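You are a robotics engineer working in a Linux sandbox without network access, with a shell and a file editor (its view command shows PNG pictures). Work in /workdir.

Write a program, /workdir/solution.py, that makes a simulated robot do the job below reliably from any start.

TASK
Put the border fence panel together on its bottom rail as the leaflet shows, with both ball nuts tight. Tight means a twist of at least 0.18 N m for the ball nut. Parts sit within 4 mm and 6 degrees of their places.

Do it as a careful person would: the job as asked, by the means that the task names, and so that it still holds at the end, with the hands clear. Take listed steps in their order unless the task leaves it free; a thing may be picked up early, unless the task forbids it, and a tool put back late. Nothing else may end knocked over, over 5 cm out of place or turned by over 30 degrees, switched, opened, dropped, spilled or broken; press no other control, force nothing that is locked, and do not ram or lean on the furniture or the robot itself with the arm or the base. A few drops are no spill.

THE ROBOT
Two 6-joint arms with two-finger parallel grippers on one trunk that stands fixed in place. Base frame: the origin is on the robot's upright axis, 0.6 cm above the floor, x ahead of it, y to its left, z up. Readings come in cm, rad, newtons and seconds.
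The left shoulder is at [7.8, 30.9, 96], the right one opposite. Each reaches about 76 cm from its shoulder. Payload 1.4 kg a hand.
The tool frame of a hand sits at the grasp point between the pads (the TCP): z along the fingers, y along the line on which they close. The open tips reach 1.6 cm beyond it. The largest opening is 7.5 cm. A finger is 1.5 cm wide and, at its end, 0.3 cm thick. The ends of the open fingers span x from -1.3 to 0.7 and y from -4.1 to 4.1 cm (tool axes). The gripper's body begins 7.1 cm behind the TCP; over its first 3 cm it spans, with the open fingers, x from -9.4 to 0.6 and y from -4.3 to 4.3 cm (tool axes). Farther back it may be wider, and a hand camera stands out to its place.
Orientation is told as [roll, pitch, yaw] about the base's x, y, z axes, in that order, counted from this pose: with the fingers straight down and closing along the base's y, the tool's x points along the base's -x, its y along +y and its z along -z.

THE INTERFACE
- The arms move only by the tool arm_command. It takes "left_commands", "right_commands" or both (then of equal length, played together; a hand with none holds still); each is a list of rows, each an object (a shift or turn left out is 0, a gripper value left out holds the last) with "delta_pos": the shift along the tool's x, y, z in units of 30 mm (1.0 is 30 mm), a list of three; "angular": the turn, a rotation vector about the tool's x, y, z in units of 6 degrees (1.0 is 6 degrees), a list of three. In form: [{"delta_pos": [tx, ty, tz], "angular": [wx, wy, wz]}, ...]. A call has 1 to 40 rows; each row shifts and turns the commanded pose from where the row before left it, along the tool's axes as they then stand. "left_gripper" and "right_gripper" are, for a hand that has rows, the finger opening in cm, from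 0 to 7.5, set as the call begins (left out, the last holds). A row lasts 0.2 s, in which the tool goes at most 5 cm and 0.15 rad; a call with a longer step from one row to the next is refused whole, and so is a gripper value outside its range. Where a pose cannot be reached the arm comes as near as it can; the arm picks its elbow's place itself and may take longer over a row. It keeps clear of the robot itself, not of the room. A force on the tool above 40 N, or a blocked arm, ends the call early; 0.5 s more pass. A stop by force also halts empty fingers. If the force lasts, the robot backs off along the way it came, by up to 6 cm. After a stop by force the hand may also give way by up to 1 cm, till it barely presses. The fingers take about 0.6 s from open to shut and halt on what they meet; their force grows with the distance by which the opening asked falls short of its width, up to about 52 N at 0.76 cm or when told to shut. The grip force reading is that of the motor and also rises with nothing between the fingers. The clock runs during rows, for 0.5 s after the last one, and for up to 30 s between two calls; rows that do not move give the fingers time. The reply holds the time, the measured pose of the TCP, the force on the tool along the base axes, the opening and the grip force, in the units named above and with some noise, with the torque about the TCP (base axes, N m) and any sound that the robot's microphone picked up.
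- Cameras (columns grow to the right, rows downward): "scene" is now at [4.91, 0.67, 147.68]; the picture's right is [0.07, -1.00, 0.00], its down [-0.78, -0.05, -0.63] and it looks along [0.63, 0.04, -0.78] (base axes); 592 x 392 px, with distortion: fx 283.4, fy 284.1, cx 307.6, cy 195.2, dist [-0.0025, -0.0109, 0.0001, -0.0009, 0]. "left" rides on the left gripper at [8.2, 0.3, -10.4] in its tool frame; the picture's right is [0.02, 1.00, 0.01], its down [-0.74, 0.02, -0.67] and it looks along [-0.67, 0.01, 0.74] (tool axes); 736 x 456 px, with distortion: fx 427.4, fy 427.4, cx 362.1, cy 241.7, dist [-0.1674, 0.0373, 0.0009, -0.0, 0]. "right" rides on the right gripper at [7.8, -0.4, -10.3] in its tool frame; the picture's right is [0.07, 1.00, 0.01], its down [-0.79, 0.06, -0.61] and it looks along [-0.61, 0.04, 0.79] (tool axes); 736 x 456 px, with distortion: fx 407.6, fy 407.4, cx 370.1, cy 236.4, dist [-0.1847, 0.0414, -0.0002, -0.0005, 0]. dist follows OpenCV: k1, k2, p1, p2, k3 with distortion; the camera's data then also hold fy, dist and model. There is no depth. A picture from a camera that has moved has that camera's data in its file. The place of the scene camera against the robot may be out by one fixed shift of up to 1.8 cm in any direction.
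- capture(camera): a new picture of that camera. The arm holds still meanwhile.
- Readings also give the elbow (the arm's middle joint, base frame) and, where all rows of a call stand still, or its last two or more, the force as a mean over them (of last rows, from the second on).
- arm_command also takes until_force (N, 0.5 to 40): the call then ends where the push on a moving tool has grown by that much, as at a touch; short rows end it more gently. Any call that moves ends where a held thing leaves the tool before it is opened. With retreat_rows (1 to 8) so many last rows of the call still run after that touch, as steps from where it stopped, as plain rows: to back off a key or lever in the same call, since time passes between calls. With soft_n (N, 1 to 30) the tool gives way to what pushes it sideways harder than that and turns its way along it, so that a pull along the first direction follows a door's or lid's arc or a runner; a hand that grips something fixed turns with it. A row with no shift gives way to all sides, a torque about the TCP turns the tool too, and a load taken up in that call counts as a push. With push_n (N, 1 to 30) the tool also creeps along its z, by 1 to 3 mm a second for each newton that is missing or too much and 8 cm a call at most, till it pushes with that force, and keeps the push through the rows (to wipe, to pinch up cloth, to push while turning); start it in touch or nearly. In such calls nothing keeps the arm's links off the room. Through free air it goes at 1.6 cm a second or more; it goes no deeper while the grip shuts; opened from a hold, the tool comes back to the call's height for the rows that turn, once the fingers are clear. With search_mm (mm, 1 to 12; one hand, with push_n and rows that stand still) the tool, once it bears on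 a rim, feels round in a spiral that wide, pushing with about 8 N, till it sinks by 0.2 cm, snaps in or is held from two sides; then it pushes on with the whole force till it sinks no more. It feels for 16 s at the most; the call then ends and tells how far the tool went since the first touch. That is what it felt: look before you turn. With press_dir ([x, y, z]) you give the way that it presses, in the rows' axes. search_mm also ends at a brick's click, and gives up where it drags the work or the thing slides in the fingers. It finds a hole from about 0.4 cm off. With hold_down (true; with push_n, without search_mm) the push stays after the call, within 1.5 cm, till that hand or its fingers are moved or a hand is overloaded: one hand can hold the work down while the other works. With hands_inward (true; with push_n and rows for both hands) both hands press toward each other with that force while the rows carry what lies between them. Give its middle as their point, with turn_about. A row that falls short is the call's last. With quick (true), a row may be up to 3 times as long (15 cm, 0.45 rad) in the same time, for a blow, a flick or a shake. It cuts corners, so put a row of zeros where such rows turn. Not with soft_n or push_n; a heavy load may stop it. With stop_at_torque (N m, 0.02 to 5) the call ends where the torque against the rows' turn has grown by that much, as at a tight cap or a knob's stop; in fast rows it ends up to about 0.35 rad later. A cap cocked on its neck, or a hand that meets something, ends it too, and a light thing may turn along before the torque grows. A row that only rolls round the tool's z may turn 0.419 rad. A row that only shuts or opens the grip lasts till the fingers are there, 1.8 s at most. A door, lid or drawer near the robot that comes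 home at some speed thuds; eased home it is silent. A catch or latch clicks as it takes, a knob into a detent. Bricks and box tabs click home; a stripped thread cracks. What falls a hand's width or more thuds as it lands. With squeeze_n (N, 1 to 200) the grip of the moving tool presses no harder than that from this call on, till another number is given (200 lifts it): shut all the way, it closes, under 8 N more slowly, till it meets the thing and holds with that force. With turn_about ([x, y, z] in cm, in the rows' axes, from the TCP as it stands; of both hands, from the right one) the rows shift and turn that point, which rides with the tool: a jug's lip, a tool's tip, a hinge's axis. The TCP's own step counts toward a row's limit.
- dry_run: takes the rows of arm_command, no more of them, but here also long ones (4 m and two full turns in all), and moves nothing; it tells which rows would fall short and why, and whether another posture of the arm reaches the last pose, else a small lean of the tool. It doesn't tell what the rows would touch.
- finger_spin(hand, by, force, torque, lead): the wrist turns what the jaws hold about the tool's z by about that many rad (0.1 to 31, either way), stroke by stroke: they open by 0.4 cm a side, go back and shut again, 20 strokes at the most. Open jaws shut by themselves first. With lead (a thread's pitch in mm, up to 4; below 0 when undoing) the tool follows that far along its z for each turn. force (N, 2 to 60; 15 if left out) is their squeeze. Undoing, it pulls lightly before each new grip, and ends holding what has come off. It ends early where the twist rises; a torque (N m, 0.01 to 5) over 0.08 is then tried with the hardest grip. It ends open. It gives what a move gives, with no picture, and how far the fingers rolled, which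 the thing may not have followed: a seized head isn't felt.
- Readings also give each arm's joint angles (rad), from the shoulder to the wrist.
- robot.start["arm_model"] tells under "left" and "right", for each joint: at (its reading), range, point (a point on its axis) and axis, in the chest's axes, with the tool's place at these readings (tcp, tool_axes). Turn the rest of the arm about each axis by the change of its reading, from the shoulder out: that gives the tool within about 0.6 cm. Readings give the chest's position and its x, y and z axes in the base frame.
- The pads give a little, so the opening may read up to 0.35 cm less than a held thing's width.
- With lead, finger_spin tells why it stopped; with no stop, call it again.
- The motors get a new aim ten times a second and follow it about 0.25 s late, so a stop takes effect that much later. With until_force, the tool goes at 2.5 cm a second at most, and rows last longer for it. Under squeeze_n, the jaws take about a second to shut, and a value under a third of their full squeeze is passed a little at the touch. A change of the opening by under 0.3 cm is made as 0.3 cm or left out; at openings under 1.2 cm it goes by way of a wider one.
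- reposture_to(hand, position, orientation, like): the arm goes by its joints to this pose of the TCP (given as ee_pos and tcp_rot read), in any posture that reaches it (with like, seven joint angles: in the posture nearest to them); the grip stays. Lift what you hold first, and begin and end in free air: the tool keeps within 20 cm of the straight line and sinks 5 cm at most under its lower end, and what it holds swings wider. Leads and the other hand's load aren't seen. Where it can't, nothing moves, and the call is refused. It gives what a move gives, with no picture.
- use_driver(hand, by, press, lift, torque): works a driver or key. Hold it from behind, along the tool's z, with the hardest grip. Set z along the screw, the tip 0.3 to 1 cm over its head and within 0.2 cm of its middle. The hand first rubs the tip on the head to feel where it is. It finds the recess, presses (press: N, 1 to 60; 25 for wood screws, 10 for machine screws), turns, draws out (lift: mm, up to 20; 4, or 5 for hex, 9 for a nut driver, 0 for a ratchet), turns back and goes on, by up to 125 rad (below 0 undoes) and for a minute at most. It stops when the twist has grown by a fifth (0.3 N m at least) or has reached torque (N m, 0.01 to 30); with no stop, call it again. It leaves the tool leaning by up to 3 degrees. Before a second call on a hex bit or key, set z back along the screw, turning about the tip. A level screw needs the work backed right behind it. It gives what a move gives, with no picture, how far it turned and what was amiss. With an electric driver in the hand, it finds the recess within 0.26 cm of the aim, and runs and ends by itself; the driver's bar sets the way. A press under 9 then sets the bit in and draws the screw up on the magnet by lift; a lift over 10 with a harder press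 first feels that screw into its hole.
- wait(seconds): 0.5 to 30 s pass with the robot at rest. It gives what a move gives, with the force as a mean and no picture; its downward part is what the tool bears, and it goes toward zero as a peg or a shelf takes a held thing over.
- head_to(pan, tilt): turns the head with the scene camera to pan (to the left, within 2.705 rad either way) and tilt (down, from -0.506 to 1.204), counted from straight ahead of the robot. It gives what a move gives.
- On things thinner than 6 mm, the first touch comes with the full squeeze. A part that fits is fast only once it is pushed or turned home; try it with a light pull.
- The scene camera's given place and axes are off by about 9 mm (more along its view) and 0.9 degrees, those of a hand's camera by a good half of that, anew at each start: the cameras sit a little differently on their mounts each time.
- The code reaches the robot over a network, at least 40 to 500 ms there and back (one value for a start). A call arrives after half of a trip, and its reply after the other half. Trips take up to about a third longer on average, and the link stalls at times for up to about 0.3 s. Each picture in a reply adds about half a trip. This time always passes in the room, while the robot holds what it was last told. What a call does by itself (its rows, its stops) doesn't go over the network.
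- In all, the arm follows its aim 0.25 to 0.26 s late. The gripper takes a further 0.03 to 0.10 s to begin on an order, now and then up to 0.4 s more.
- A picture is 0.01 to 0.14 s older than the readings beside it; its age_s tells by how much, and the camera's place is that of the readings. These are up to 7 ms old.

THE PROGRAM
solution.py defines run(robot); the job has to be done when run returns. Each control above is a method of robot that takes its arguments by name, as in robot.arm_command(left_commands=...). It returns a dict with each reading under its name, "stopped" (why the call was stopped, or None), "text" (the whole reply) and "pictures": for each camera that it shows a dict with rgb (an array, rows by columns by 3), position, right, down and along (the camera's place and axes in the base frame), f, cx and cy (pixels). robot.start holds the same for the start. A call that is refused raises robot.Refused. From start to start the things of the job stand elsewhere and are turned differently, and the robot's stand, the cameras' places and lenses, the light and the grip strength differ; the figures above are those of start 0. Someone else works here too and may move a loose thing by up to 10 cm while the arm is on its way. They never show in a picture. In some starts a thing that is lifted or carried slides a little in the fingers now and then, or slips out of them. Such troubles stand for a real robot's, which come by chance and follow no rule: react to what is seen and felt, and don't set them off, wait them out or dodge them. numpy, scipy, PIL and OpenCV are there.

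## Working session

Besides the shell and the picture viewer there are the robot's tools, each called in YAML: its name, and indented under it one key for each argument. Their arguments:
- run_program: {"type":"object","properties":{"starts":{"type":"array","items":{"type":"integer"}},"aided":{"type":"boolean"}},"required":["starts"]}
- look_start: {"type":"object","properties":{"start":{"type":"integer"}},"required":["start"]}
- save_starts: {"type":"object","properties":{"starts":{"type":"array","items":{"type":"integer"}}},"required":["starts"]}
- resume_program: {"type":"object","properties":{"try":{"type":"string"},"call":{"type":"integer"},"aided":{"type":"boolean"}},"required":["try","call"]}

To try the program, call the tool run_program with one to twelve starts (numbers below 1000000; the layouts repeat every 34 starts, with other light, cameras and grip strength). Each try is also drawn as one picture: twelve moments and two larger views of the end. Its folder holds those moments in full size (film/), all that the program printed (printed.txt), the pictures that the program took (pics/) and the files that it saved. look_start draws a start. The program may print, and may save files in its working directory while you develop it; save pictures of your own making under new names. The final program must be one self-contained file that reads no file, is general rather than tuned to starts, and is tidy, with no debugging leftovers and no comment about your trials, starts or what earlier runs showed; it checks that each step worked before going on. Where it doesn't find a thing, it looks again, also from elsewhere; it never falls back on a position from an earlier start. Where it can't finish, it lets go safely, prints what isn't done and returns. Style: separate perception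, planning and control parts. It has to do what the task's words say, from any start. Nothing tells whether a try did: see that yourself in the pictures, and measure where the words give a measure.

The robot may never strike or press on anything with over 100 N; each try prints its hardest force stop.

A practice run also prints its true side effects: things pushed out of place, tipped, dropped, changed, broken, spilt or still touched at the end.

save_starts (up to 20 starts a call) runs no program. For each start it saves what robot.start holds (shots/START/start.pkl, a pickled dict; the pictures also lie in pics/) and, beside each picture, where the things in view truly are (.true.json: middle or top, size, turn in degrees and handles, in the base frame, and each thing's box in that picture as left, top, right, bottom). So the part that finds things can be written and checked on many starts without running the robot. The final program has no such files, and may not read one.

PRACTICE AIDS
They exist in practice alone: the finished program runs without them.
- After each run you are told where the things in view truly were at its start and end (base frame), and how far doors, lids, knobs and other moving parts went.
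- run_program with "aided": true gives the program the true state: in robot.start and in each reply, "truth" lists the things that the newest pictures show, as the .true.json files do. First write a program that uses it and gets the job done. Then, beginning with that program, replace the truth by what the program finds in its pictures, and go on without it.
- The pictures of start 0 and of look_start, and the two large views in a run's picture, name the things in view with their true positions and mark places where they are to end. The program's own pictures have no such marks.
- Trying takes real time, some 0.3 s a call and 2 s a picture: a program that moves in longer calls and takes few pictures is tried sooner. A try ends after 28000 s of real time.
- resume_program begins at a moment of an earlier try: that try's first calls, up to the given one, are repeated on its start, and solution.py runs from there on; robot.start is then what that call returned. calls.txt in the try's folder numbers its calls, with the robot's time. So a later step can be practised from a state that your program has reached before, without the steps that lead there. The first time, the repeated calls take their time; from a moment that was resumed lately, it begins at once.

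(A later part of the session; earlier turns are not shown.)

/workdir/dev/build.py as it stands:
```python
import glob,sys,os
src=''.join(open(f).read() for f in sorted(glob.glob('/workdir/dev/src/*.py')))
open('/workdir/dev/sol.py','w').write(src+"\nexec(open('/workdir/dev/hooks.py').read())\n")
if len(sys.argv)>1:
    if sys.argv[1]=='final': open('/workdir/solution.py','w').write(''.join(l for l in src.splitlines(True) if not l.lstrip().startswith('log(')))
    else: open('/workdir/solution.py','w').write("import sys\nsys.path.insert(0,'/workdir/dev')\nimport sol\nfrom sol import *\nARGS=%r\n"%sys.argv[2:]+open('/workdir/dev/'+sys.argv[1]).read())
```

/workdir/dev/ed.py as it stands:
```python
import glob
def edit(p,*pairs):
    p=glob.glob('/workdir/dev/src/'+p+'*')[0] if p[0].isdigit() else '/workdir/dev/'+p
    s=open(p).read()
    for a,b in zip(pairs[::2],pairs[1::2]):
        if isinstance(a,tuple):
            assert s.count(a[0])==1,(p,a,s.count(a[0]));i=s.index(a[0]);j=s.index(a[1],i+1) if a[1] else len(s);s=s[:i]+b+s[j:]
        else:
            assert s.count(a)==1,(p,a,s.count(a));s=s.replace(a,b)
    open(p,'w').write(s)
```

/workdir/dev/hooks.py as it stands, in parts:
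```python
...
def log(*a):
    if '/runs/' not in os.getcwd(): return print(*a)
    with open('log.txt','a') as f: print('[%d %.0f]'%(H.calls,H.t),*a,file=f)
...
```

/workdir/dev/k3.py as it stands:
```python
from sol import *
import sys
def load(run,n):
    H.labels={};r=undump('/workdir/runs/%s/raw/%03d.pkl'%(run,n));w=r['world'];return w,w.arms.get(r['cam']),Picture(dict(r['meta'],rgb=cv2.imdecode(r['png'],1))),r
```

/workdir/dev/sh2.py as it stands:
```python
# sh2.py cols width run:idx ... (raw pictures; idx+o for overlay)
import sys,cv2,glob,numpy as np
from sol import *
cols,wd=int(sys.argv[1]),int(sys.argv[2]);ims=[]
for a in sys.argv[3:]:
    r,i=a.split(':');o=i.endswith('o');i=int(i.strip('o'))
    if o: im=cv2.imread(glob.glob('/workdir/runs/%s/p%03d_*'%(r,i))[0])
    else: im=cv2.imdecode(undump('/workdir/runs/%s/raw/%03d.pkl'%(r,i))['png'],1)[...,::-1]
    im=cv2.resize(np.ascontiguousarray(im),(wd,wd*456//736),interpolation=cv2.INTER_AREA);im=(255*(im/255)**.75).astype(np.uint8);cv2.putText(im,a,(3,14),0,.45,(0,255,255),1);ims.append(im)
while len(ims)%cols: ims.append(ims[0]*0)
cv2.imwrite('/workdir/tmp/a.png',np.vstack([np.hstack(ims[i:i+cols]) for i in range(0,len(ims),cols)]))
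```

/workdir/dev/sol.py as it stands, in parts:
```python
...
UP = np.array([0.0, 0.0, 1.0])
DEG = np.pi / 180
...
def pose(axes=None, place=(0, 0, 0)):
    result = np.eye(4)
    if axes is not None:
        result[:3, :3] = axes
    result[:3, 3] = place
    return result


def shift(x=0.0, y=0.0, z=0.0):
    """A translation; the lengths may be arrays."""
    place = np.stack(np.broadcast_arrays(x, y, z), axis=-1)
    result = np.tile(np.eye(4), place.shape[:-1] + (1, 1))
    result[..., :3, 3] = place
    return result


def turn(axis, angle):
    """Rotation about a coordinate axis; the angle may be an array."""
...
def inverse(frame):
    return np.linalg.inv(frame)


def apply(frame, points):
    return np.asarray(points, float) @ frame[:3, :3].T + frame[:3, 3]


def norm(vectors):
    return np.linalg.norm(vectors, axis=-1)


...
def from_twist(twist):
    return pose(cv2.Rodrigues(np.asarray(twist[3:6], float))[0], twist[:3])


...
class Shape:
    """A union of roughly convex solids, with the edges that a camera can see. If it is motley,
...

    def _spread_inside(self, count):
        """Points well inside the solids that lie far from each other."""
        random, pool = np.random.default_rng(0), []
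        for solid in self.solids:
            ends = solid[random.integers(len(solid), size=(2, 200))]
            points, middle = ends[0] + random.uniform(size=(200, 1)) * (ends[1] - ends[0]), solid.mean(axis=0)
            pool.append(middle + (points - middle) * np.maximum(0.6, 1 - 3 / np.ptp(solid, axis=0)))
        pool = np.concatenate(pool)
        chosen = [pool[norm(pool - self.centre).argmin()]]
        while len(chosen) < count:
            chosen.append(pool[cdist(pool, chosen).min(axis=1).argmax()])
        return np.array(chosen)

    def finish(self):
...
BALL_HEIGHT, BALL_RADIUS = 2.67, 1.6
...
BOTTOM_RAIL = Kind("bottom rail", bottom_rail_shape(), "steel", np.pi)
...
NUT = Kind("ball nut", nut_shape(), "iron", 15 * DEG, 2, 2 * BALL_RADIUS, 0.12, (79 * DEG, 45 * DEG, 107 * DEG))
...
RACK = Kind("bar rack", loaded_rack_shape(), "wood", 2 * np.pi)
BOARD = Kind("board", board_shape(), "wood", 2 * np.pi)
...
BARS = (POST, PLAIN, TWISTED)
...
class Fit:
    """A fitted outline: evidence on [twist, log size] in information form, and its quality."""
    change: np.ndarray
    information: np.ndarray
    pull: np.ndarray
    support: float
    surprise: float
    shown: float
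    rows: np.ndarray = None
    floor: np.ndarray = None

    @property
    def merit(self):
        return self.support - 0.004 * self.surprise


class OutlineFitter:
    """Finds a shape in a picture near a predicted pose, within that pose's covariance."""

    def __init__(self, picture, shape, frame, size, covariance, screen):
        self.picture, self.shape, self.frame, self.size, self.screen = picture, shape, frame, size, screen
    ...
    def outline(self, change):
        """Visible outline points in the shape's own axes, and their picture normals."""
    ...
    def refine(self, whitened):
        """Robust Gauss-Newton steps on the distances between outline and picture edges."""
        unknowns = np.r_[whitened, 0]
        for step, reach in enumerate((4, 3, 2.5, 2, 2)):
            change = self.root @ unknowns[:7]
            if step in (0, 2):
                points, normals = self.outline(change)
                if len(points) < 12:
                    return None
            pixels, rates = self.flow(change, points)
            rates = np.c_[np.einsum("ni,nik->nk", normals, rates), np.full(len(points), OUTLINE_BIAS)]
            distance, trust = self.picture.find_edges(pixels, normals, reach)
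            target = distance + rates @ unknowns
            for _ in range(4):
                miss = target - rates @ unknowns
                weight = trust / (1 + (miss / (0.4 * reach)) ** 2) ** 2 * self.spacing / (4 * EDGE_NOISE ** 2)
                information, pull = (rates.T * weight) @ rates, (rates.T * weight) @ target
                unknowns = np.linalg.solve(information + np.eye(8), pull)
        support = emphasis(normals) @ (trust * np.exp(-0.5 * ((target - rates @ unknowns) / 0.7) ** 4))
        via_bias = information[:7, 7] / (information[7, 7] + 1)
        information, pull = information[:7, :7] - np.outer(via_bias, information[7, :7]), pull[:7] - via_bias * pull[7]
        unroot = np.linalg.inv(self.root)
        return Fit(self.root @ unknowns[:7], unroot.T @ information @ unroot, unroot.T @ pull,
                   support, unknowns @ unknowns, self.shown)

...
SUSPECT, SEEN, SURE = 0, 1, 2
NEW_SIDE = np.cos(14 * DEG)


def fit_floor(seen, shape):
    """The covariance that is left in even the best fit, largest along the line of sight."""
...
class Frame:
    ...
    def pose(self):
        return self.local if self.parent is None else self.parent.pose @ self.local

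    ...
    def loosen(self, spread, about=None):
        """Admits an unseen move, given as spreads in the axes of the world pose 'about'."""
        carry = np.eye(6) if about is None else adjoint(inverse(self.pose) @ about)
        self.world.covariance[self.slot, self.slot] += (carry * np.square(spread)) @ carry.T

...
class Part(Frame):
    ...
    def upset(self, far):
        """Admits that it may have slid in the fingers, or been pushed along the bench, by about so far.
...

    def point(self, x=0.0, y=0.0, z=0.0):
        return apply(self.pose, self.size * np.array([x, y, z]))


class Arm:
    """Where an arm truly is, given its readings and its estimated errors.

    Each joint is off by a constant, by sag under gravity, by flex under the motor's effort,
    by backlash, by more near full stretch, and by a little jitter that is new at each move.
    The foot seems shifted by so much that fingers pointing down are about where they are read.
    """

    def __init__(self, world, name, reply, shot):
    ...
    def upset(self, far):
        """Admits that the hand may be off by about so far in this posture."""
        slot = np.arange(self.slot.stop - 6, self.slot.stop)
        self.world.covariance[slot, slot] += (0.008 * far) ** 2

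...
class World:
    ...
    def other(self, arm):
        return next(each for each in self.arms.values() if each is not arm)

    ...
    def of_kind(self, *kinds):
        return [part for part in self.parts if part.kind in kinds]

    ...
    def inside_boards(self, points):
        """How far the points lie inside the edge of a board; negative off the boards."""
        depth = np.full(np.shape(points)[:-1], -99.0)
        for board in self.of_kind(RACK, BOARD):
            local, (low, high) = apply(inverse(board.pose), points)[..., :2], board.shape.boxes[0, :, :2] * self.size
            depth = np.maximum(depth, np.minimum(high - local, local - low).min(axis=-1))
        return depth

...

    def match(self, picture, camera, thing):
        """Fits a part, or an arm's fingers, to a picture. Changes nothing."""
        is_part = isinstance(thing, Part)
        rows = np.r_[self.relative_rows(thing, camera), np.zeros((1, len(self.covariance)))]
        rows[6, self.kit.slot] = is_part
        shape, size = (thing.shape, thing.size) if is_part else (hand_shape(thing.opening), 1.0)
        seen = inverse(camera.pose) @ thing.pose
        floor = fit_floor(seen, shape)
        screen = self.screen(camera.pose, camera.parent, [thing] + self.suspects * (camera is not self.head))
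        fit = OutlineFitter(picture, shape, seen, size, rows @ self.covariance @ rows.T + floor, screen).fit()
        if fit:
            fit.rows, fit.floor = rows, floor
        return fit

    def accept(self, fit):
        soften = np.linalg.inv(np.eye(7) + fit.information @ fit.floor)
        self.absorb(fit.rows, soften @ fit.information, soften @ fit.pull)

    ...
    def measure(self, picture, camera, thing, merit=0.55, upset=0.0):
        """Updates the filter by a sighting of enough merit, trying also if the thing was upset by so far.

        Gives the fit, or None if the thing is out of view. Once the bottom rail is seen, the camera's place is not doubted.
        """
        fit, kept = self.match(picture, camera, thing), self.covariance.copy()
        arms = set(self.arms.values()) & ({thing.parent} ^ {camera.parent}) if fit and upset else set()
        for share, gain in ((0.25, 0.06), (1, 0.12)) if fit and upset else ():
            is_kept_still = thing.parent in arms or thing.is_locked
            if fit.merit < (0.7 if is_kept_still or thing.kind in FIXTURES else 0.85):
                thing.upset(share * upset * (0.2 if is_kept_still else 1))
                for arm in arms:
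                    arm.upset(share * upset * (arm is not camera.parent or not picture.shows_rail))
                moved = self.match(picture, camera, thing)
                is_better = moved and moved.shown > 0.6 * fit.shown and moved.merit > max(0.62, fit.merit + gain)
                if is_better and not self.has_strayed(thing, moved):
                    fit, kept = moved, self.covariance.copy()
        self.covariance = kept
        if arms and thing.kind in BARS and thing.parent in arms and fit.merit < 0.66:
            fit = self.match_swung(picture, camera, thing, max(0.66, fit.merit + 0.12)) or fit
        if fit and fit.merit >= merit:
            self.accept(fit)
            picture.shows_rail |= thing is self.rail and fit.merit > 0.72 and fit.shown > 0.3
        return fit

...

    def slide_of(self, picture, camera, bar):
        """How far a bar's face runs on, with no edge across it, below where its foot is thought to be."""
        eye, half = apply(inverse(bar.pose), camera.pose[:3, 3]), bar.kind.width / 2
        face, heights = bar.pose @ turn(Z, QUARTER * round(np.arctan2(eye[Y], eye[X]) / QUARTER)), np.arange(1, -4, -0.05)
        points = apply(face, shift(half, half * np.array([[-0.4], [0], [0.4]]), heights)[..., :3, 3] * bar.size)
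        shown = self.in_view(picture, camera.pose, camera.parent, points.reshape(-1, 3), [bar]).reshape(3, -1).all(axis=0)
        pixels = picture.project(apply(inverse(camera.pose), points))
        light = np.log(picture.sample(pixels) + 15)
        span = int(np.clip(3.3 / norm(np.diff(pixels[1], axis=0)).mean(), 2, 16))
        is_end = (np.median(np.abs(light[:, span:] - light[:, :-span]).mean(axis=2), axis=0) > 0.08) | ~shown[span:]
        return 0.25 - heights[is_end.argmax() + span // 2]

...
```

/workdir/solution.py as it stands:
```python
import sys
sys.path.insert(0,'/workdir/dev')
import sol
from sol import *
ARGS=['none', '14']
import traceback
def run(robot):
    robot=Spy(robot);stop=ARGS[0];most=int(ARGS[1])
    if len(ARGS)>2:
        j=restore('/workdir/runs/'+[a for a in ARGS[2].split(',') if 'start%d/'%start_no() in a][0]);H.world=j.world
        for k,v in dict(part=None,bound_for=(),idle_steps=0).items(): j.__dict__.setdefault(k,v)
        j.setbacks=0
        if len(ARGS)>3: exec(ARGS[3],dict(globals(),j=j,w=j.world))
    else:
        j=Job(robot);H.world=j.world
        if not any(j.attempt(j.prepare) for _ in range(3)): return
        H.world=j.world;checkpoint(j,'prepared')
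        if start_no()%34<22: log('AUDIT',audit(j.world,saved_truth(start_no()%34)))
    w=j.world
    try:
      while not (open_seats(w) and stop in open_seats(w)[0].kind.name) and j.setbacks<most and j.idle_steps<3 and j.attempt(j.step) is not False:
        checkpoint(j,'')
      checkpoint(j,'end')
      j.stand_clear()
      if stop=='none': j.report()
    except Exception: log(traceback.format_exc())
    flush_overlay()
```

```bash
cd /workdir/dev; export OMP_NUM_THREADS=1; cat > n2.py <<'E'
# neck search statistics: n2.py run [pics]
from k3 import *
import glob
TURNS=[turn(Z,y)@turn(Y,t) for t in np.linspace(0,np.pi,8) for y in np.linspace(0,2*np.pi,1+int(13*np.sin(t)),endpoint=False)]
def search(w,pic,cam,nut):
    ball=shift(z=BALL_HEIGHT*w.size);usual,kept=nut.local,w.covariance;out=[]
    sight=pose(cam.pose[:3,:3],nut.point(z=BALL_HEIGHT))
    for T in TURNS:
        nut.local=usual@ball@T@inverse(ball);w.covariance=kept.copy()
        nut.loosen([.2,.2,.3 if nut.is_held else .8,.13,.13,.13],sight)
        f=w.match(pic,cam,nut)
        if f: out.append((f.merit,f.shown,(nut.pose@from_twist(f.change))[:3,2]))
        else: out.append((0,0,UP))
    nut.local,w.covariance=usual,kept
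    return out
run=sys.argv[1]
ns=list(map(int,sys.argv[2:])) or [int(l.split()[3]) for l in open('/workdir/runs/%s/log.txt'%run) if ' pic ' in l and 'nu:' in l and 'scene' not in l]
for n in ns:
    w,a,pic,r=load(run,n)
    for nut in w.of_kind(NUT):
        if nut.seat or not nut.certainty or norm(nut.centre-a.camera.pose[:3,3])>(42 if nut.is_held or nut.certainty<2 else 24): continue
        w.measure(pic,a.camera,w.rail,.68)
        f=w.measure(pic,a.camera,nut,.64,1)
        if not f or f.merit>.9: continue
        t=time.time();o=search(w,pic,a.camera,nut);b=sorted(o,key=lambda x:-x[0])
        print(run,n,'held' if nut.is_held else 'loose',nut.parent is a,'m %.2f/%.2f self %.2f |'%(f.merit,f.shown,o[0][0]),' '.join('%.2f/%.2f@%d(l%d)'%(m,s,np.arccos(d@nut.pose[:3,2])/DEG,np.arccos(d[2])/DEG) for m,s,d in b[:3]),'%.1fs'%(time.time()-t),'FLIP' if b[0][0]>max(o[0][0],f.merit)+.06 else '',flush=True)
E
python3 n2.py 048_start23 > ../tmp/n23.txt & (for s in 24 25 26 30 32 31; do python3 n2.py 048_start$s; done > ../tmp/n24.txt); wait; cut -c11- ../tmp/n23.txt; wc -l ../tmp/n24.txt; grep FLIP ../tmp/n24.txt
```

```text
3 15 loose False m 0.79/1.00 self 0.78 | 0.97/1.00@57(l58) 0.94/1.00@57(l57) 0.93/1.00@47(l51) 2.8s FLIP
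3 96 loose False m 0.77/1.00 self 0.82 | 0.97/1.00@50(l60) 0.97/1.00@49(l52) 0.97/1.00@68(l76) 3.0s FLIP
3 97 held True m 0.51/0.78 self 0.48 | 0.87/0.59@78(l83) 0.85/0.70@42(l53) 0.85/0.66@82(l93) 2.9s FLIP
3 98 loose False m 0.72/1.00 self 0.73 | 0.89/1.00@44(l59) 0.87/1.00@34(l49) 0.84/1.00@25(l30) 2.6s FLIP
3 100 loose False m 0.70/1.00 self 0.75 | 0.88/1.00@55(l69) 0.86/1.00@67(l53) 0.84/1.00@51(l37) 2.8s FLIP
3 101 held True m 0.71/0.77 self 0.70 | 0.93/0.77@40(l57) 0.86/0.78@36(l54) 0.71/0.64@70(l51) 2.7s FLIP
3 102 held True m 0.71/0.76 self 0.74 | 0.95/0.76@42(l41) 0.93/0.76@41(l40) 0.77/0.78@36(l35) 2.8s FLIP
3 103 held False m 0.31/0.58 self 0.50 | 0.83/0.25@104(l105) 0.80/0.33@129(l129) 0.76/0.33@127(l128) 1.6s FLIP
3 104 held False m 0.29/0.52 self 0.57 | 0.76/0.29@127(l127) 0.71/0.47@43(l42) 0.70/0.28@61(l61) 1.1s FLIP
3 105 held False m 0.51/0.50 self 0.53 | 0.93/0.48@44(l44) 0.92/0.48@42(l42) 0.90/0.47@42(l42) 1.0s FLIP
3 128 loose False m 0.82/0.86 self 0.98 | 0.98/0.86@15(l81) 0.98/0.85@14(l79) 0.97/0.85@15(l78) 2.6s 
3 135 held True m 0.77/0.62 self 0.99 | 0.99/0.65@7(l81) 0.97/0.66@7(l80) 0.96/0.67@7(l79) 2.7s 
3 136 held True m 0.77/0.62 self 0.99 | 0.99/0.65@7(l80) 0.97/0.64@7(l77) 0.97/0.64@7(l80) 2.7s 
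3 141 held True m 0.84/0.83 self 0.71 | 0.71/0.86@2(l2) 0.70/0.81@14(l14) 0.63/0.77@84(l84) 3.2s 
3 142 held True m 0.77/0.80 self 0.79 | 0.79/0.83@0(l1) 0.69/0.81@4(l6) 0.61/0.77@76(l75) 3.1s 
3 163 loose False m 0.68/0.68 self 0.74 | 0.78/0.70@25(l24) 0.75/0.70@32(l32) 0.74/0.66@3(l3) 2.1s 
3 166 loose False m 0.71/0.73 self 0.68 | 0.73/0.81@35(l35) 0.71/0.71@24(l24) 0.70/0.73@49(l49) 1.7s 
3 169 loose False m 0.53/0.75 self 0.59 | 0.72/0.69@28(l28) 0.72/1.00@78(l78) 0.69/0.91@38(l38) 1.7s FLIP
3 171 loose False m 0.89/0.64 self 0.96 | 0.96/0.63@2(l2) 0.95/0.69@26(l26) 0.92/0.65@16(l16) 1.5s 
3 172 loose False m 0.72/0.75 self 0.64 | 0.73/0.69@22(l22) 0.71/1.00@79(l79) 0.70/0.68@24(l24) 2.3s 
3 174 loose False m 0.65/0.63 self 0.63 | 0.71/1.00@79(l80) 0.67/0.73@49(l49) 0.63/0.64@4(l4) 2.5s 
3 176 loose False m 0.75/0.61 self 0.72 | 0.81/0.73@53(l53) 0.80/0.77@52(l52) 0.77/0.74@48(l49) 2.9s 
3 177 held True m 0.58/0.79 self 0.58 | 0.88/0.67@79(l79) 0.87/0.56@95(l95) 0.85/0.71@103(l103) 3.0s FLIP
3 178 held False m 0.29/0.64 self 0.26 | 0.78/0.71@80(l80) 0.71/0.71@79(l79) 0.70/0.72@80(l80) 1.8s FLIP
3 179 loose False m 0.80/0.77 self 0.79 | 0.87/0.73@21(l22) 0.86/0.70@31(l31) 0.84/0.68@32(l32) 2.4s FLIP
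3 181 loose False m 0.80/0.61 self 0.78 | 0.86/0.63@22(l22) 0.80/0.67@22(l20) 0.78/0.61@0(l2) 2.6s 
3 182 held True m 0.49/0.77 self 0.50 | 0.78/0.60@78(l77) 0.78/0.70@81(l80) 0.77/0.70@100(l99) 2.8s FLIP
3 183 held False m 0.30/0.59 self 0.38 | 0.84/0.44@71(l70) 0.81/0.32@130(l130) 0.80/0.38@154(l154) 1.6s FLIP
3 184 loose False m 0.72/0.62 self 0.75 | 0.83/0.77@48(l49) 0.83/0.66@24(l25) 0.79/0.60@26(l26) 1.9s FLIP
3 186 loose False m 0.72/0.62 self 0.76 | 0.76/0.65@26(l31) 0.76/0.63@2(l7) 0.75/0.64@23(l25) 2.5s 
3 187 held True m 0.47/0.81 self 0.45 | 0.81/0.74@77(l74) 0.79/0.76@105(l103) 0.79/0.65@99(l99) 2.6s FLIP
3 188 held False m 0.62/0.26 self 0.70 | 0.93/0.38@62(l65) 0.91/0.35@65(l68) 0.86/0.33@64(l66) 1.7s FLIP
3 189 loose False m 0.65/0.79 self 0.61 | 0.71/0.68@28(l29) 0.67/0.68@26(l28) 0.65/0.88@50(l48) 2.7s FLIP
3 213 loose False m 0.81/0.66 self 0.86 | 0.88/0.77@33(l33) 0.88/0.68@13(l13) 0.86/0.70@1(l1) 1.6s 
3 214 loose False m 0.70/0.74 self 0.72 | 0.74/0.75@27(l27) 0.73/0.65@22(l22) 0.72/0.73@10(l10) 2.4s 
3 216 loose False m 0.49/0.63 self 0.58 | 0.72/0.88@83(l83) 0.65/0.83@60(l60) 0.64/0.69@100(l100) 2.4s FLIP
3 240 loose False m 0.67/0.66 self 0.68 | 0.76/0.87@52(l52) 0.71/0.70@25(l25) 0.70/0.91@66(l66) 1.5s FLIP
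3 258 loose False m 0.71/0.67 self 0.77 | 0.83/0.69@27(l27) 0.77/0.66@1(l1) 0.76/0.88@56(l56) 1.4s FLIP
3 259 loose False m 0.67/0.61 self 0.67 | 0.69/1.00@97(l97) 0.68/0.68@26(l26) 0.67/0.64@4(l4) 2.7s 
3 275 loose False m 0.56/0.62 self 0.62 | 0.69/0.89@75(l75) 0.65/0.81@46(l46) 0.62/0.64@12(l12) 2.6s FLIP
3 288 loose False m 0.78/0.73 self 0.89 | 0.89/0.71@4(l4) 0.88/0.68@25(l25) 0.87/0.62@25(l24) 1.6s 
3 289 loose False m 0.62/0.64 self 0.67 | 0.76/0.72@50(l51) 0.72/0.66@31(l31) 0.68/0.89@104(l105) 2.4s FLIP
3 290 held True m 0.31/0.77 self 0.36 | 0.70/0.66@105(l106) 0.68/0.54@122(l123) 0.68/0.59@105(l105) 2.9s FLIP
3 291 held False m 0.35/0.47 self 0.35 | 0.83/0.36@64(l64) 0.81/0.39@70(l70) 0.76/0.36@77(l77) 1.4s FLIP
3 292 loose False m 0.57/0.83 self 0.61 | 0.67/1.00@80(l80) 0.63/0.70@25(l25) 0.62/0.65@27(l27) 2.7s 
3 299 loose False m 0.77/0.68 self 0.92 | 0.92/0.63@54(l47) 0.92/0.79@0(l78) 0.89/0.61@52(l29) 1.5s 
3 300 loose False m 0.66/0.93 self 0.71 | 0.85/0.74@81(l16) 0.81/0.72@87(l16) 0.76/0.71@50(l32) 2.3s FLIP
3 307 loose False m 0.74/0.75 self 0.74 | 0.83/0.73@26(l26) 0.79/0.61@36(l36) 0.79/0.80@47(l47) 2.2s FLIP
3 308 loose False m 0.64/0.62 self 0.78 | 0.84/0.67@26(l26) 0.81/0.71@55(l55) 0.79/0.65@27(l27) 2.3s 
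46 ../tmp/n24.txt
048_start24 15 loose False m 0.77/1.00 self 0.82 | 0.92/1.00@28(l42) 0.92/1.00@22(l54) 0.91/1.00@46(l43) 1.7s FLIP
048_start24 106 loose False m 0.80/1.00 self 0.85 | 0.95/1.00@24(l53) 0.87/1.00@106(l29) 0.87/1.00@103(l30) 2.6s FLIP
048_start24 107 held True m 0.76/0.79 self 0.65 | 1.00/0.79@27(l54) 0.85/0.72@128(l49) 0.83/0.71@107(l25) 2.4s FLIP
048_start25 121 held False m 0.79/0.59 self 0.88 | 0.99/0.42@101(l101) 0.88/0.61@3(l2) 0.83/0.48@46(l46) 1.4s FLIP
```

```bash
cd /workdir/dev; export OMP_NUM_THREADS=1; cat sh3.py | head -20; python3 sh2.py 3 600 048_start23:96o 048_start23:163o 048_start23:172o 048_start23:176o 048_start23:179o 048_start23:177o
```

```text
import sys,cv2,numpy as np,glob
# sh3.py run cols width call..   (pics of a final-build run)
d='/workdir/runs/'+sys.argv[1]+'/pics';cols=int(sys.argv[2]);w=int(sys.argv[3]);ims=[]
for i in sys.argv[4:]:
    f=glob.glob(f'{d}/{int(i):03d}_*.png')
    im=cv2.resize(cv2.imread(f[0]),(w,int(w*456/736)),interpolation=cv2.INTER_AREA if w<736 else cv2.INTER_CUBIC);cv2.putText(im,f[0].split('/')[-1][:-4],(3,14),0,.5,(0,255,255),1);ims.append(im)
while len(ims)%cols: ims.append(ims[0]*0)
cv2.imwrite('/workdir/tmp/a.png',np.vstack([np.hstack(ims[i:i+cols]) for i in range(0,len(ims),cols)]))
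```

View /workdir/tmp/a.png

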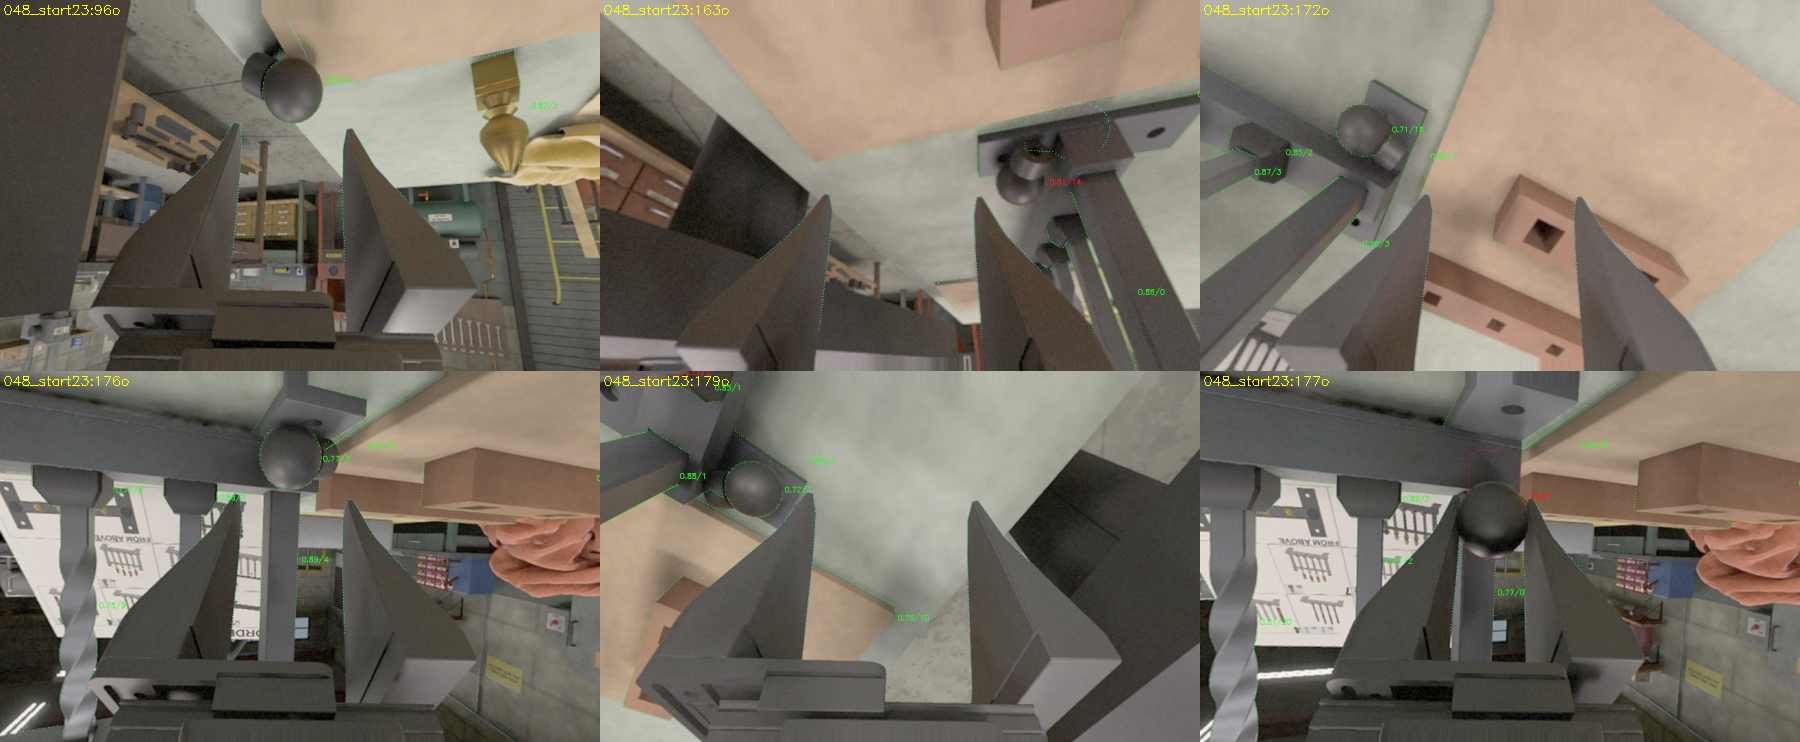

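```bash
cd /workdir/dev; grep -n "inside_boards\|support(" src/* | cut -c1-170; grep -n "def withdraw\|def cloth_boxes\|def samples" src/*
```

```text
src/30_belief.py:119:            tipping = 0.25 * far * (is_small and self.is_loose and abs(self.world.inside_boards(self.centre)) < 2.5)
src/30_belief.py:340:    def inside_boards(self, points):
src/30_belief.py:370:    def support(self, points):
src/30_belief.py:372:        return self.bench + BOARD_THICKNESS * self.size * (self.inside_boards(points) > 0)
src/40_finder.py:16:    points[:, 2] = world.support(points)
src/40_finder.py:76:            spots = spots[(self.world.inside_boards(spots) < 0) & (self.world.inside_bench(spots) > 0)]
src/40_finder.py:175:            height, tilt = (0.35, 0.17) if abs(self.world.inside_boards(spot)) < 2 else (0.04, 0.015)
src/40_finder.py:181:        inward = unit(world.inside_boards(foot + np.eye(3)) - world.inside_boards(foot - np.eye(3)))
src/40_finder.py:204:                    if kind is SHOE and not leaning and abs(self.world.inside_boards(guess.place[:3, 3])) < 2:
src/52_moves.py:119:            height = spot[2] - (place[2, 3] if kind is SHOE and lean(place) < 0.6 else world.support(fingertips).max())
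src/52_moves.py:168:    course = pose(np.c_[way, np.cross(UP, way), UP], np.r_[part.centre[:2], part.world.support(part.centre)])
src/52_moves.py:313:            room.box_distances(spots + UP)[~room.is_flat].min(axis=0), np.abs(world.inside_boards(spots)) + 0.5,
src/52_moves.py:362:        points = np.r_[self.part.centre[:2], world.support(self.part.centre) + 1.3] + steps
src/52_moves.py:363:        to_edges = world.inside_boards(points) * np.sign(world.inside_boards(points[0]))
src/30_belief.py:348:    def cloth_boxes(self, spared=()):
src/50_plan.py:135:    def samples(self):
src/70_skills.py:255:    def withdraw(self, arm, kind):
```

```bash
cd /workdir/dev; export OMP_NUM_THREADS=1; python3 - <<'E'
from ed import edit
edit('20','''    shown: float
    rows:''','''    shown: float
    length: float
    rows:''','''        return self.support - 0.004 * self.surprise
''','''        return self.support - 0.004 * self.surprise

    @property
    def evidence(self):
        """Among poses of one thing, this does not favour those that hide much of its outline."""
        return (self.merit - 0.5) * self.length
''','''unknowns @ unknowns, self.shown)''','''unknowns @ unknowns, self.shown, len(points) * self.spacing)''')
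edit('30',('''        """How far the points lie inside the edge of a board;''','''        return depth'''),'''        """How far the points lie inside the edge of a board or of a foot of the bottom rail; negative off these."""
        depth = np.full(np.shape(points)[:-1], -99.0)
        for board in self.of_kind(RACK, BOARD, BOTTOM_RAIL):
            local, boxes = apply(inverse(board.pose), points)[..., :2], board.shape.boxes[..., :2] * self.size
            for low, high in boxes[1:] if board.kind is BOTTOM_RAIL else boxes[:1]:
                depth = np.maximum(depth, np.minimum(high - local, local - low).min(axis=-1))
''')
edit('n2.py','out.append((f.merit,f.shown,(nut.pose@from_twist(f.change))[:3,2]))','out.append((f.merit,f.shown,(nut.pose@from_twist(f.change))[:3,2],f.evidence,f.length))','out.append((0,0,UP))','out.append((0,0,UP,-99,1))',
'key=lambda x:-x[0])','key=lambda x:-x[3]);g=(b[0][3]-max(o[0][3],f.evidence))/f.length','for m,s,d in b[:3]','for m,s,d,_,_ in b[:2]',"'%.1fs'%(time.time()-t),'FLIP' if b[0][0]>max(o[0][0],f.merit)+.06 else ''","'g %.2f'%g,'FLIP' if g>.06 and b[0][2]@nut.pose[:3,2]<.96 else ''")
E
python3 build.py; python3 n2.py 048_start23 15 96 97 98 100 101 103 104 105 163 166 169 172 176 177 178 179 182 183 184 187 188 299 300 > ../tmp/n23.txt & (for s in 24 25 26 30 32 31; do python3 n2.py 048_start$s; done > ../tmp/n24.txt); wait; cut -c12- ../tmp/n23.txt; grep -v "g -\|g 0.0[012]" ../tmp/n24.txt | cut -c10-
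```

```text
 15 loose False m 0.79/1.00 self 0.78 | 0.97/1.00@57(l58) 0.94/1.00@57(l57) g 0.23 FLIP
 96 loose False m 0.77/1.00 self 0.82 | 0.95/1.00@63(l58) 0.95/1.00@63(l58) g 0.18 FLIP
 97 held True m 0.51/0.78 self 0.48 | 0.85/0.70@42(l53) 0.83/0.74@60(l75) g 0.26 FLIP
 98 loose False m 0.72/1.00 self 0.73 | 0.89/1.00@44(l59) 0.87/1.00@34(l49) g 0.16 FLIP
 100 loose False m 0.70/1.00 self 0.75 | 0.88/1.00@55(l69) 0.86/1.00@67(l53) g 0.15 FLIP
 101 held True m 0.71/0.77 self 0.70 | 0.93/0.77@40(l57) 0.86/0.78@36(l54) g 0.24 FLIP
 103 held False m 0.31/0.58 self 0.50 | 0.69/0.66@42(l41) 0.67/0.71@48(l47) g 0.22 FLIP
 104 held False m 0.29/0.52 self 0.57 | 0.71/0.47@43(l42) 0.70/0.48@41(l40) g 0.12 FLIP
 105 held False m 0.51/0.50 self 0.53 | 0.93/0.48@44(l44) 0.92/0.48@42(l42) g 0.38 FLIP
 163 loose False m 0.71/0.66 self 0.71 | 0.76/0.66@22(l20) 0.76/0.70@24(l21) g 0.05 
 166 loose False m 0.73/0.72 self 0.66 | 0.69/1.00@79(l80) 0.72/0.84@40(l41) g 0.09 FLIP
 169 loose False m 0.67/0.94 self 0.66 | 0.72/1.00@64(l77) 0.71/1.00@66(l80) g 0.12 FLIP
 172 loose False m 0.73/0.76 self 0.62 | 0.72/1.00@79(l79) 0.76/0.66@34(l33) g 0.12 FLIP
 176 loose False m 0.75/0.61 self 0.72 | 0.70/1.00@80(l80) 0.81/0.73@53(l53) g 0.06 
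 177 held True m 0.58/0.79 self 0.58 | 0.85/0.71@103(l103) 0.88/0.67@79(l79) g 0.16 FLIP
 178 held False m 0.29/0.64 self 0.26 | 0.78/0.71@80(l80) 0.71/0.71@79(l79) g 0.59 FLIP
 179 loose False m 0.73/0.76 self 0.85 | 0.82/1.00@29(l30) 0.83/0.92@46(l47) g 0.07 FLIP
 182 held True m 0.49/0.77 self 0.50 | 0.71/0.72@88(l89) 0.77/0.70@100(l99) g 0.19 FLIP
 183 held False m 0.30/0.59 self 0.38 | 0.84/0.44@71(l70) 0.80/0.38@154(l154) g 0.32 FLIP
 184 loose False m 0.80/0.65 self 0.82 | 0.79/0.97@55(l52) 0.86/0.70@26(l23) g 0.05 
 187 held True m 0.47/0.81 self 0.45 | 0.81/0.74@77(l74) 0.79/0.76@105(l103) g 0.25 FLIP
 188 held False m 0.62/0.26 self 0.70 | 0.93/0.38@62(l65) 0.91/0.35@65(l68) g 0.29 FLIP
 299 loose False m 0.84/0.69 self 0.92 | 0.92/0.69@2(l76) 0.84/0.80@23(l62) g 0.00 
 300 loose False m 0.64/0.88 self 0.73 | 0.75/1.00@57(l28) 0.73/0.91@0(l82) g 0.01 
24 15 loose False m 0.77/1.00 self 0.82 | 0.92/1.00@28(l42) 0.91/1.00@46(l43) g 0.09 FLIP
24 106 loose False m 0.80/1.00 self 0.85 | 0.95/1.00@24(l53) 0.85/1.00@3(l81) g 0.10 FLIP
24 107 held True m 0.76/0.79 self 0.65 | 1.00/0.79@27(l54) 0.85/0.72@128(l49) g 0.22 FLIP
32 19 loose False m 0.80/0.79 self 0.76 | 0.77/0.84@14(l88) 0.76/0.80@28(l62) g 0.06 
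```

```bash
cd /workdir/dev; export OMP_NUM_THREADS=1; python3 - <<'E'
from ed import edit
edit('10','''    def _spread_inside(self, count):''','''    def add(self, other, frame):
        """Adds another shape that has this pose."""
        self.ends = np.r_[self.ends, apply(frame, other.ends)]
        self.normals = np.r_[self.normals, other.normals @ frame[:3, :3].T]
        self.owner, self.is_rim = np.r_[self.owner, other.owner + len(self.solids)], np.r_[self.is_rim, other.is_rim]
        self.solids += [apply(frame, solid) for solid in other.solids]

    def _spread_inside(self, count):''')
edit('30','''NEW_SIDE = np.cos(14 * DEG)
''','''NEW_SIDE = np.cos(14 * DEG)
NECK_SWINGS = [turn(Z, yaw) @ turn(Y, tilt) @ turn(Z, -yaw) for tilt in np.linspace(0, np.pi, 8)
               for yaw in np.linspace(0, 2 * np.pi, 1 + int(13 * np.sin(tilt)), endpoint=False)]
''',
'''    def match(self, picture, camera, thing):
        """Fits a part, or an arm's fingers, to a picture. Changes nothing."""
''','''    def match(self, picture, camera, thing, riders=()):
        """Fits an arm's fingers, or a part in one piece with these riders, to a picture. Changes nothing."""
''','''(thing.shape, thing.size) if is_part''','''(thing.shape_with(riders), thing.size) if is_part''',
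'''[thing] + self.suspects *''','''[thing, *riders] + self.suspects *''',
'''    def point(self, x=0.0, y=0.0, z=0.0):
        return apply(self.pose, self.size * np.array([x, y, z]))
''','''    def point(self, x=0.0, y=0.0, z=0.0):
        return apply(self.pose, self.size * np.array([x, y, z]))

    def shape_with(self, riders):
        if not riders:
            return self.shape
        whole = Shape()
        for part in (self, *riders):
            place = inverse(self.pose) @ part.pose
            whole.add(part.shape, pose(place[:3, :3], place[:3, 3] / self.size))
        return whole.finish()
''',
'''        if fit and fit.merit >= merit:
            self.accept(fit)
''','''        if fit and thing in self.of_kind(NUT) and not thing.seat and (upset or thing.certainty < SURE):
            fit = self.match_neck(picture, camera, thing, fit, merit)
        if fit and fit.merit >= merit:
            self.accept(fit)
''',
'''    def slide_of(self''','''    def match_neck(self, picture, camera, nut, best, merit):
        """A nut's ball fits fairly well wherever its neck points. Leaves it where a fit is clearly better than this one."""
        ball, sight = shift(z=BALL_HEIGHT * self.size), pose(camera.pose[:3, :3], nut.point(z=BALL_HEIGHT))
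        usual, covariance = kept = nut.local, self.covariance
        evidence, margin = best.evidence, (0.06 + 0.02 * nut.setbacks * nut.is_loose) * best.length
        for index, swing in enumerate(NECK_SWINGS):
            if index < 2 and best.merit > 0.9:
                break
            nut.local, self.covariance = usual @ ball @ swing @ inverse(ball), covariance.copy()
            nut.loosen([0.2, 0.2, 0.3 if nut.is_held else 0.8, 0.13, 0.13, 0.13], sight)
            fit, oddness = self.match(picture, camera, nut), margin * (1 if index else 0.5)
            if fit and fit.merit > merit and fit.evidence - oddness > evidence:
                evidence, best, kept = fit.evidence - oddness * bool(index), fit, (nut.local, self.covariance)
        nut.local, self.covariance = kept
        return best

    def follow_panel(self, picture, camera):
        """Notes if the panel has been dragged along the bench: its outline as a whole then fits better a little aside."""
        riders, kept = [part for part in self.parts if part.seat], self.covariance.copy()
        fit = any(part.kind in BARS for part in riders) and self.match(picture, camera, self.rail, riders)
        if fit and fit.merit < 0.5 and fit.length > 400:
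            self.rail.upset(1.0)
            moved = self.match(picture, camera, self.rail, riders)
            if moved and moved.length > 400 and moved.merit > max(0.45, fit.merit + 0.15):
                log('PANEL moved %.2f %.2f' % (fit.merit, moved.merit), moved.change)
                moved.floor *= 30
                self.accept(moved)
            else:
                self.covariance = kept

    def slide_of(self''')
E
python3 build.py; cat > n3.py <<'E'
# panel fit statistics
from k3 import *
for run in sys.argv[2:]:
  out=[];t=time.time()
  for n in eval(sys.argv[1]):
    try: w,a,pic,r=load(run,n)
    except FileNotFoundError: break
    riders=[p for p in w.parts if p.seat]
    if not a or not any(p.kind in BARS for p in riders): continue
    f=w.match(pic,a.camera,w.rail,riders)
    if not f or f.length<400: continue
    s='%d'%(100*f.merit)
    if f.merit<.55:
        w.rail.upset(1.0);m=w.match(pic,a.camera,w.rail,riders)
        s='[%d: %s>%d L%d d%.1f]'%(n,s,100*m.merit,m.length,norm(m.change[:2])+14*abs(m.change[5]))
    out.append(s)
  print(run,' '.join(out),'%.2fs'%((time.time()-t)/max(len(out),1)))
E
python3 n3.py "range(100,130)" 048_start27 & python3 n3.py "range(40,200,2)" 048_start24 048_start30 048_start32; wait
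```

```text
048_start27 72 63 61 73 67 77 61 77 69 73 73 [114: 45>43 L1572 d0.1] 77 84 85 80 [119: 21>24 L1272 d2.1] [120: 23>27 L1324 d2.4] [122: 17>29 L1244 d2.6] [123: 19>26 L1472 d2.5] [124: 18>19 L2144 d2.2] [125: 17>24 L1064 d3.8] [126: 12>16 L928 d1.6] [127: 11>10 L688 d2.4] [128: 10>20 L892 d1.5] [129: 18>20 L2332 d1.0] 0.33s
048_start24 86 72 74 94 85 83 84 86 78 84 88 77 85 88 61 82 78 78 76 76 69 88 89 86 82 83 82 86 89 84 73 73 67 69 75 71 68 72 75 71 70 69 75 75 74 85 81 75 75 80 83 0.21s
048_start30 62 71 93 82 84 90 71 83 75 80 73 94 87 85 88 67 [114: 20>27 L1468 d0.3] 79 81 77 78 80 81 80 63 [136: 48>47 L1556 d0.2] 55 59 63 58 67 57 64 63 67 67 65 63 67 75 77 68 77 82 74 78 81 0.29s
048_start32 85 88 88 69 86 75 82 82 87 81 55 67 81 83 84 66 82 82 86 71 67 62 82 71 77 59 74 78 84 72 75 76 85 0.23s
```

```bash
cd /workdir/dev; export OMP_NUM_THREADS=1; python3 sh2.py 2 900 048_start27:118o 048_start27:119o 048_start27:120o 048_start27:122o
```

```text
(no output)
```

View /workdir/tmp/a.png

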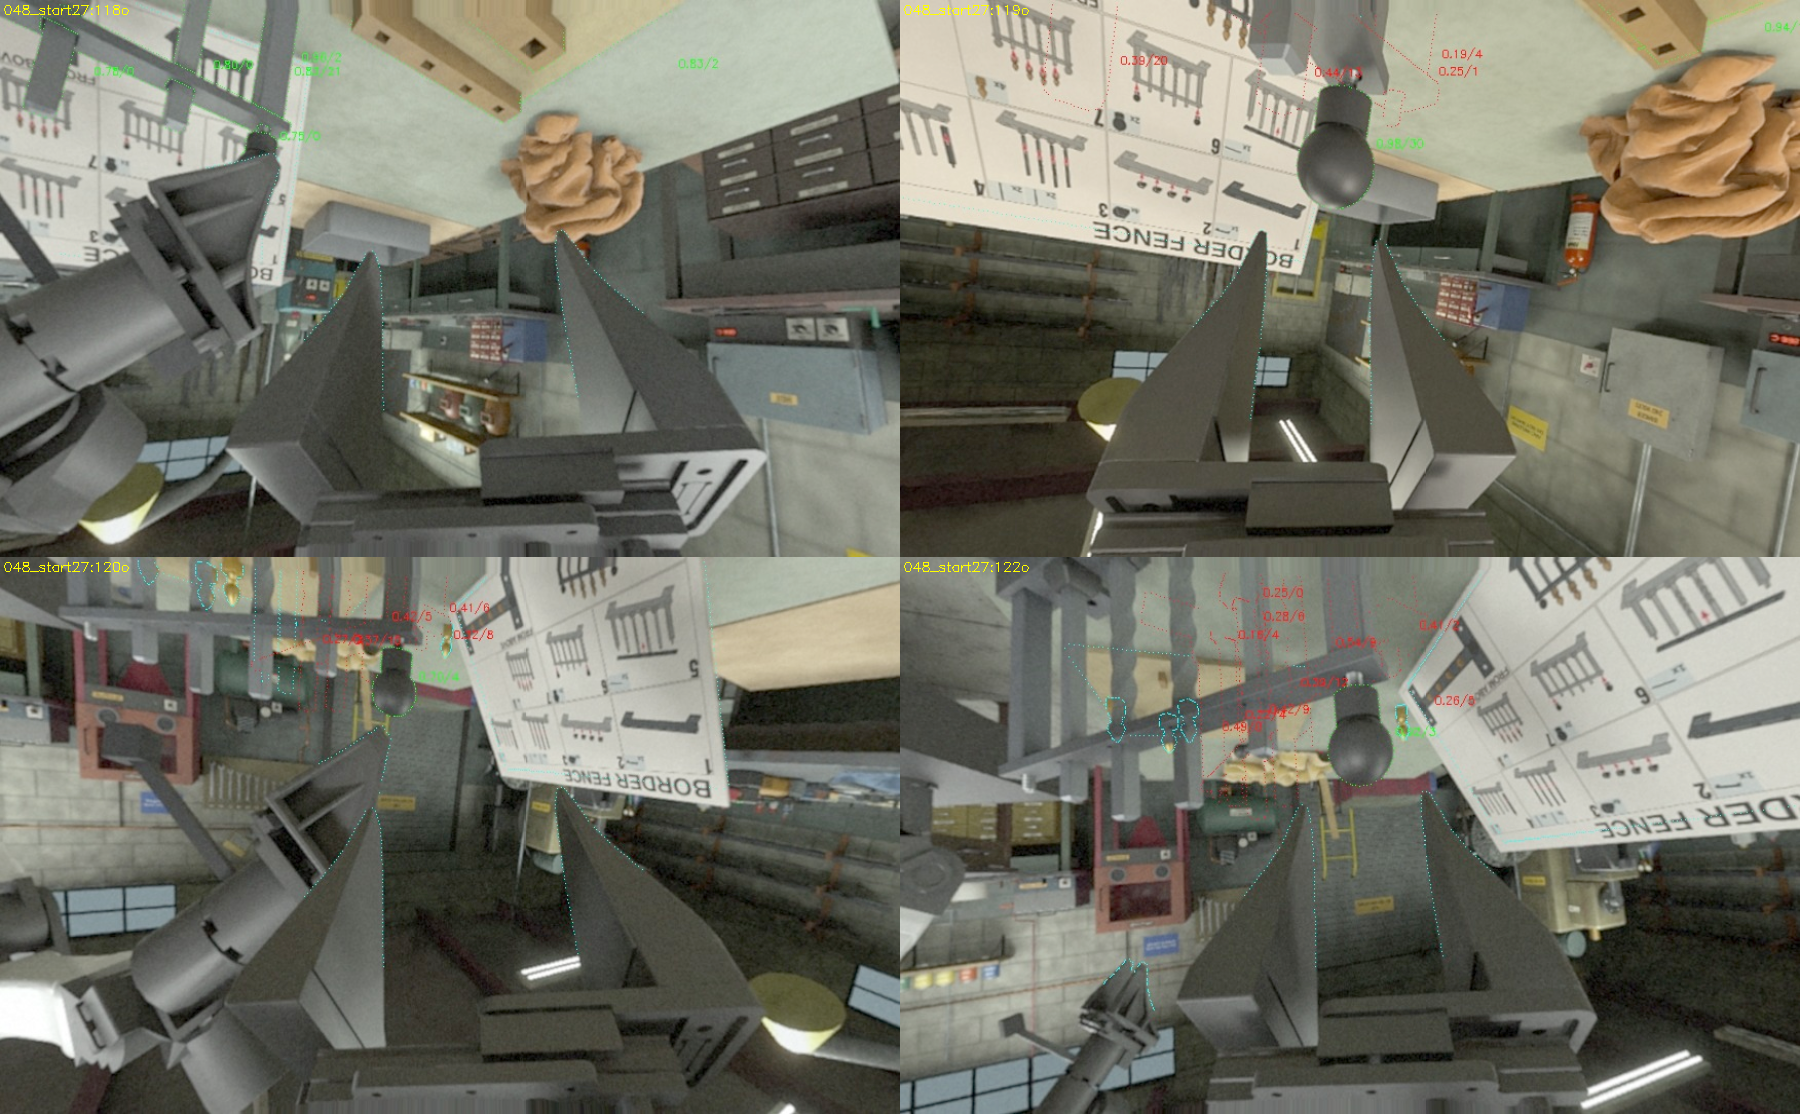

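```bash
cd /workdir/dev; export OMP_NUM_THREADS=1; grep "scene" ../runs/048_start27/log.txt | awk '{n=substr($1,2)+0; if(n>440&&n<530) print}' | cut -c1-200; sed -n '490,497p' ../runs/048_start27/calls.txt | cut -c1-250; awk '$1>=490&&$1<=497{print $1,$3,$(NF-2),$(NF-1),$NF}' ../runs/048_start27/joints.txt; ls ../runs/048_start27 | grep "^p1[012].*s.jpg"
```

```text
[503 938] pic 121 scene  !bo:0.76/12 !pu:0.63/13 !po:1.00/0 !tw:0.67/7 !sh:0.69/2 !pl:0.76/2 !tw:0.60/3 !po:0.40/1 !nu:0.67/4 !pl:0.59/1 !ba:0.69/3 !bo:1.00/0
490 917.5 s arm_command
491 918.6 s arm_command
492 918.8 s capture
493 923.4 s arm_command
494 926.6 s arm_command
495 927.8 s arm_command
496 928.9 s arm_command
497 930.7 s arm_command
490 right 0.0700 -0.0200 0.0800
491 left -0.0300 0.0000 -0.0600
493 left 0.0800 -0.0600 0.0900
494 right -0.2200 0.1400 0.0800
495 right 0.1000 -0.1800 0.0300
496 right -0.0200 -0.0300 0.0200
497 right 0.0100 -0.0700 0.0400
p101_429s.jpg
p121_503s.jpg
```

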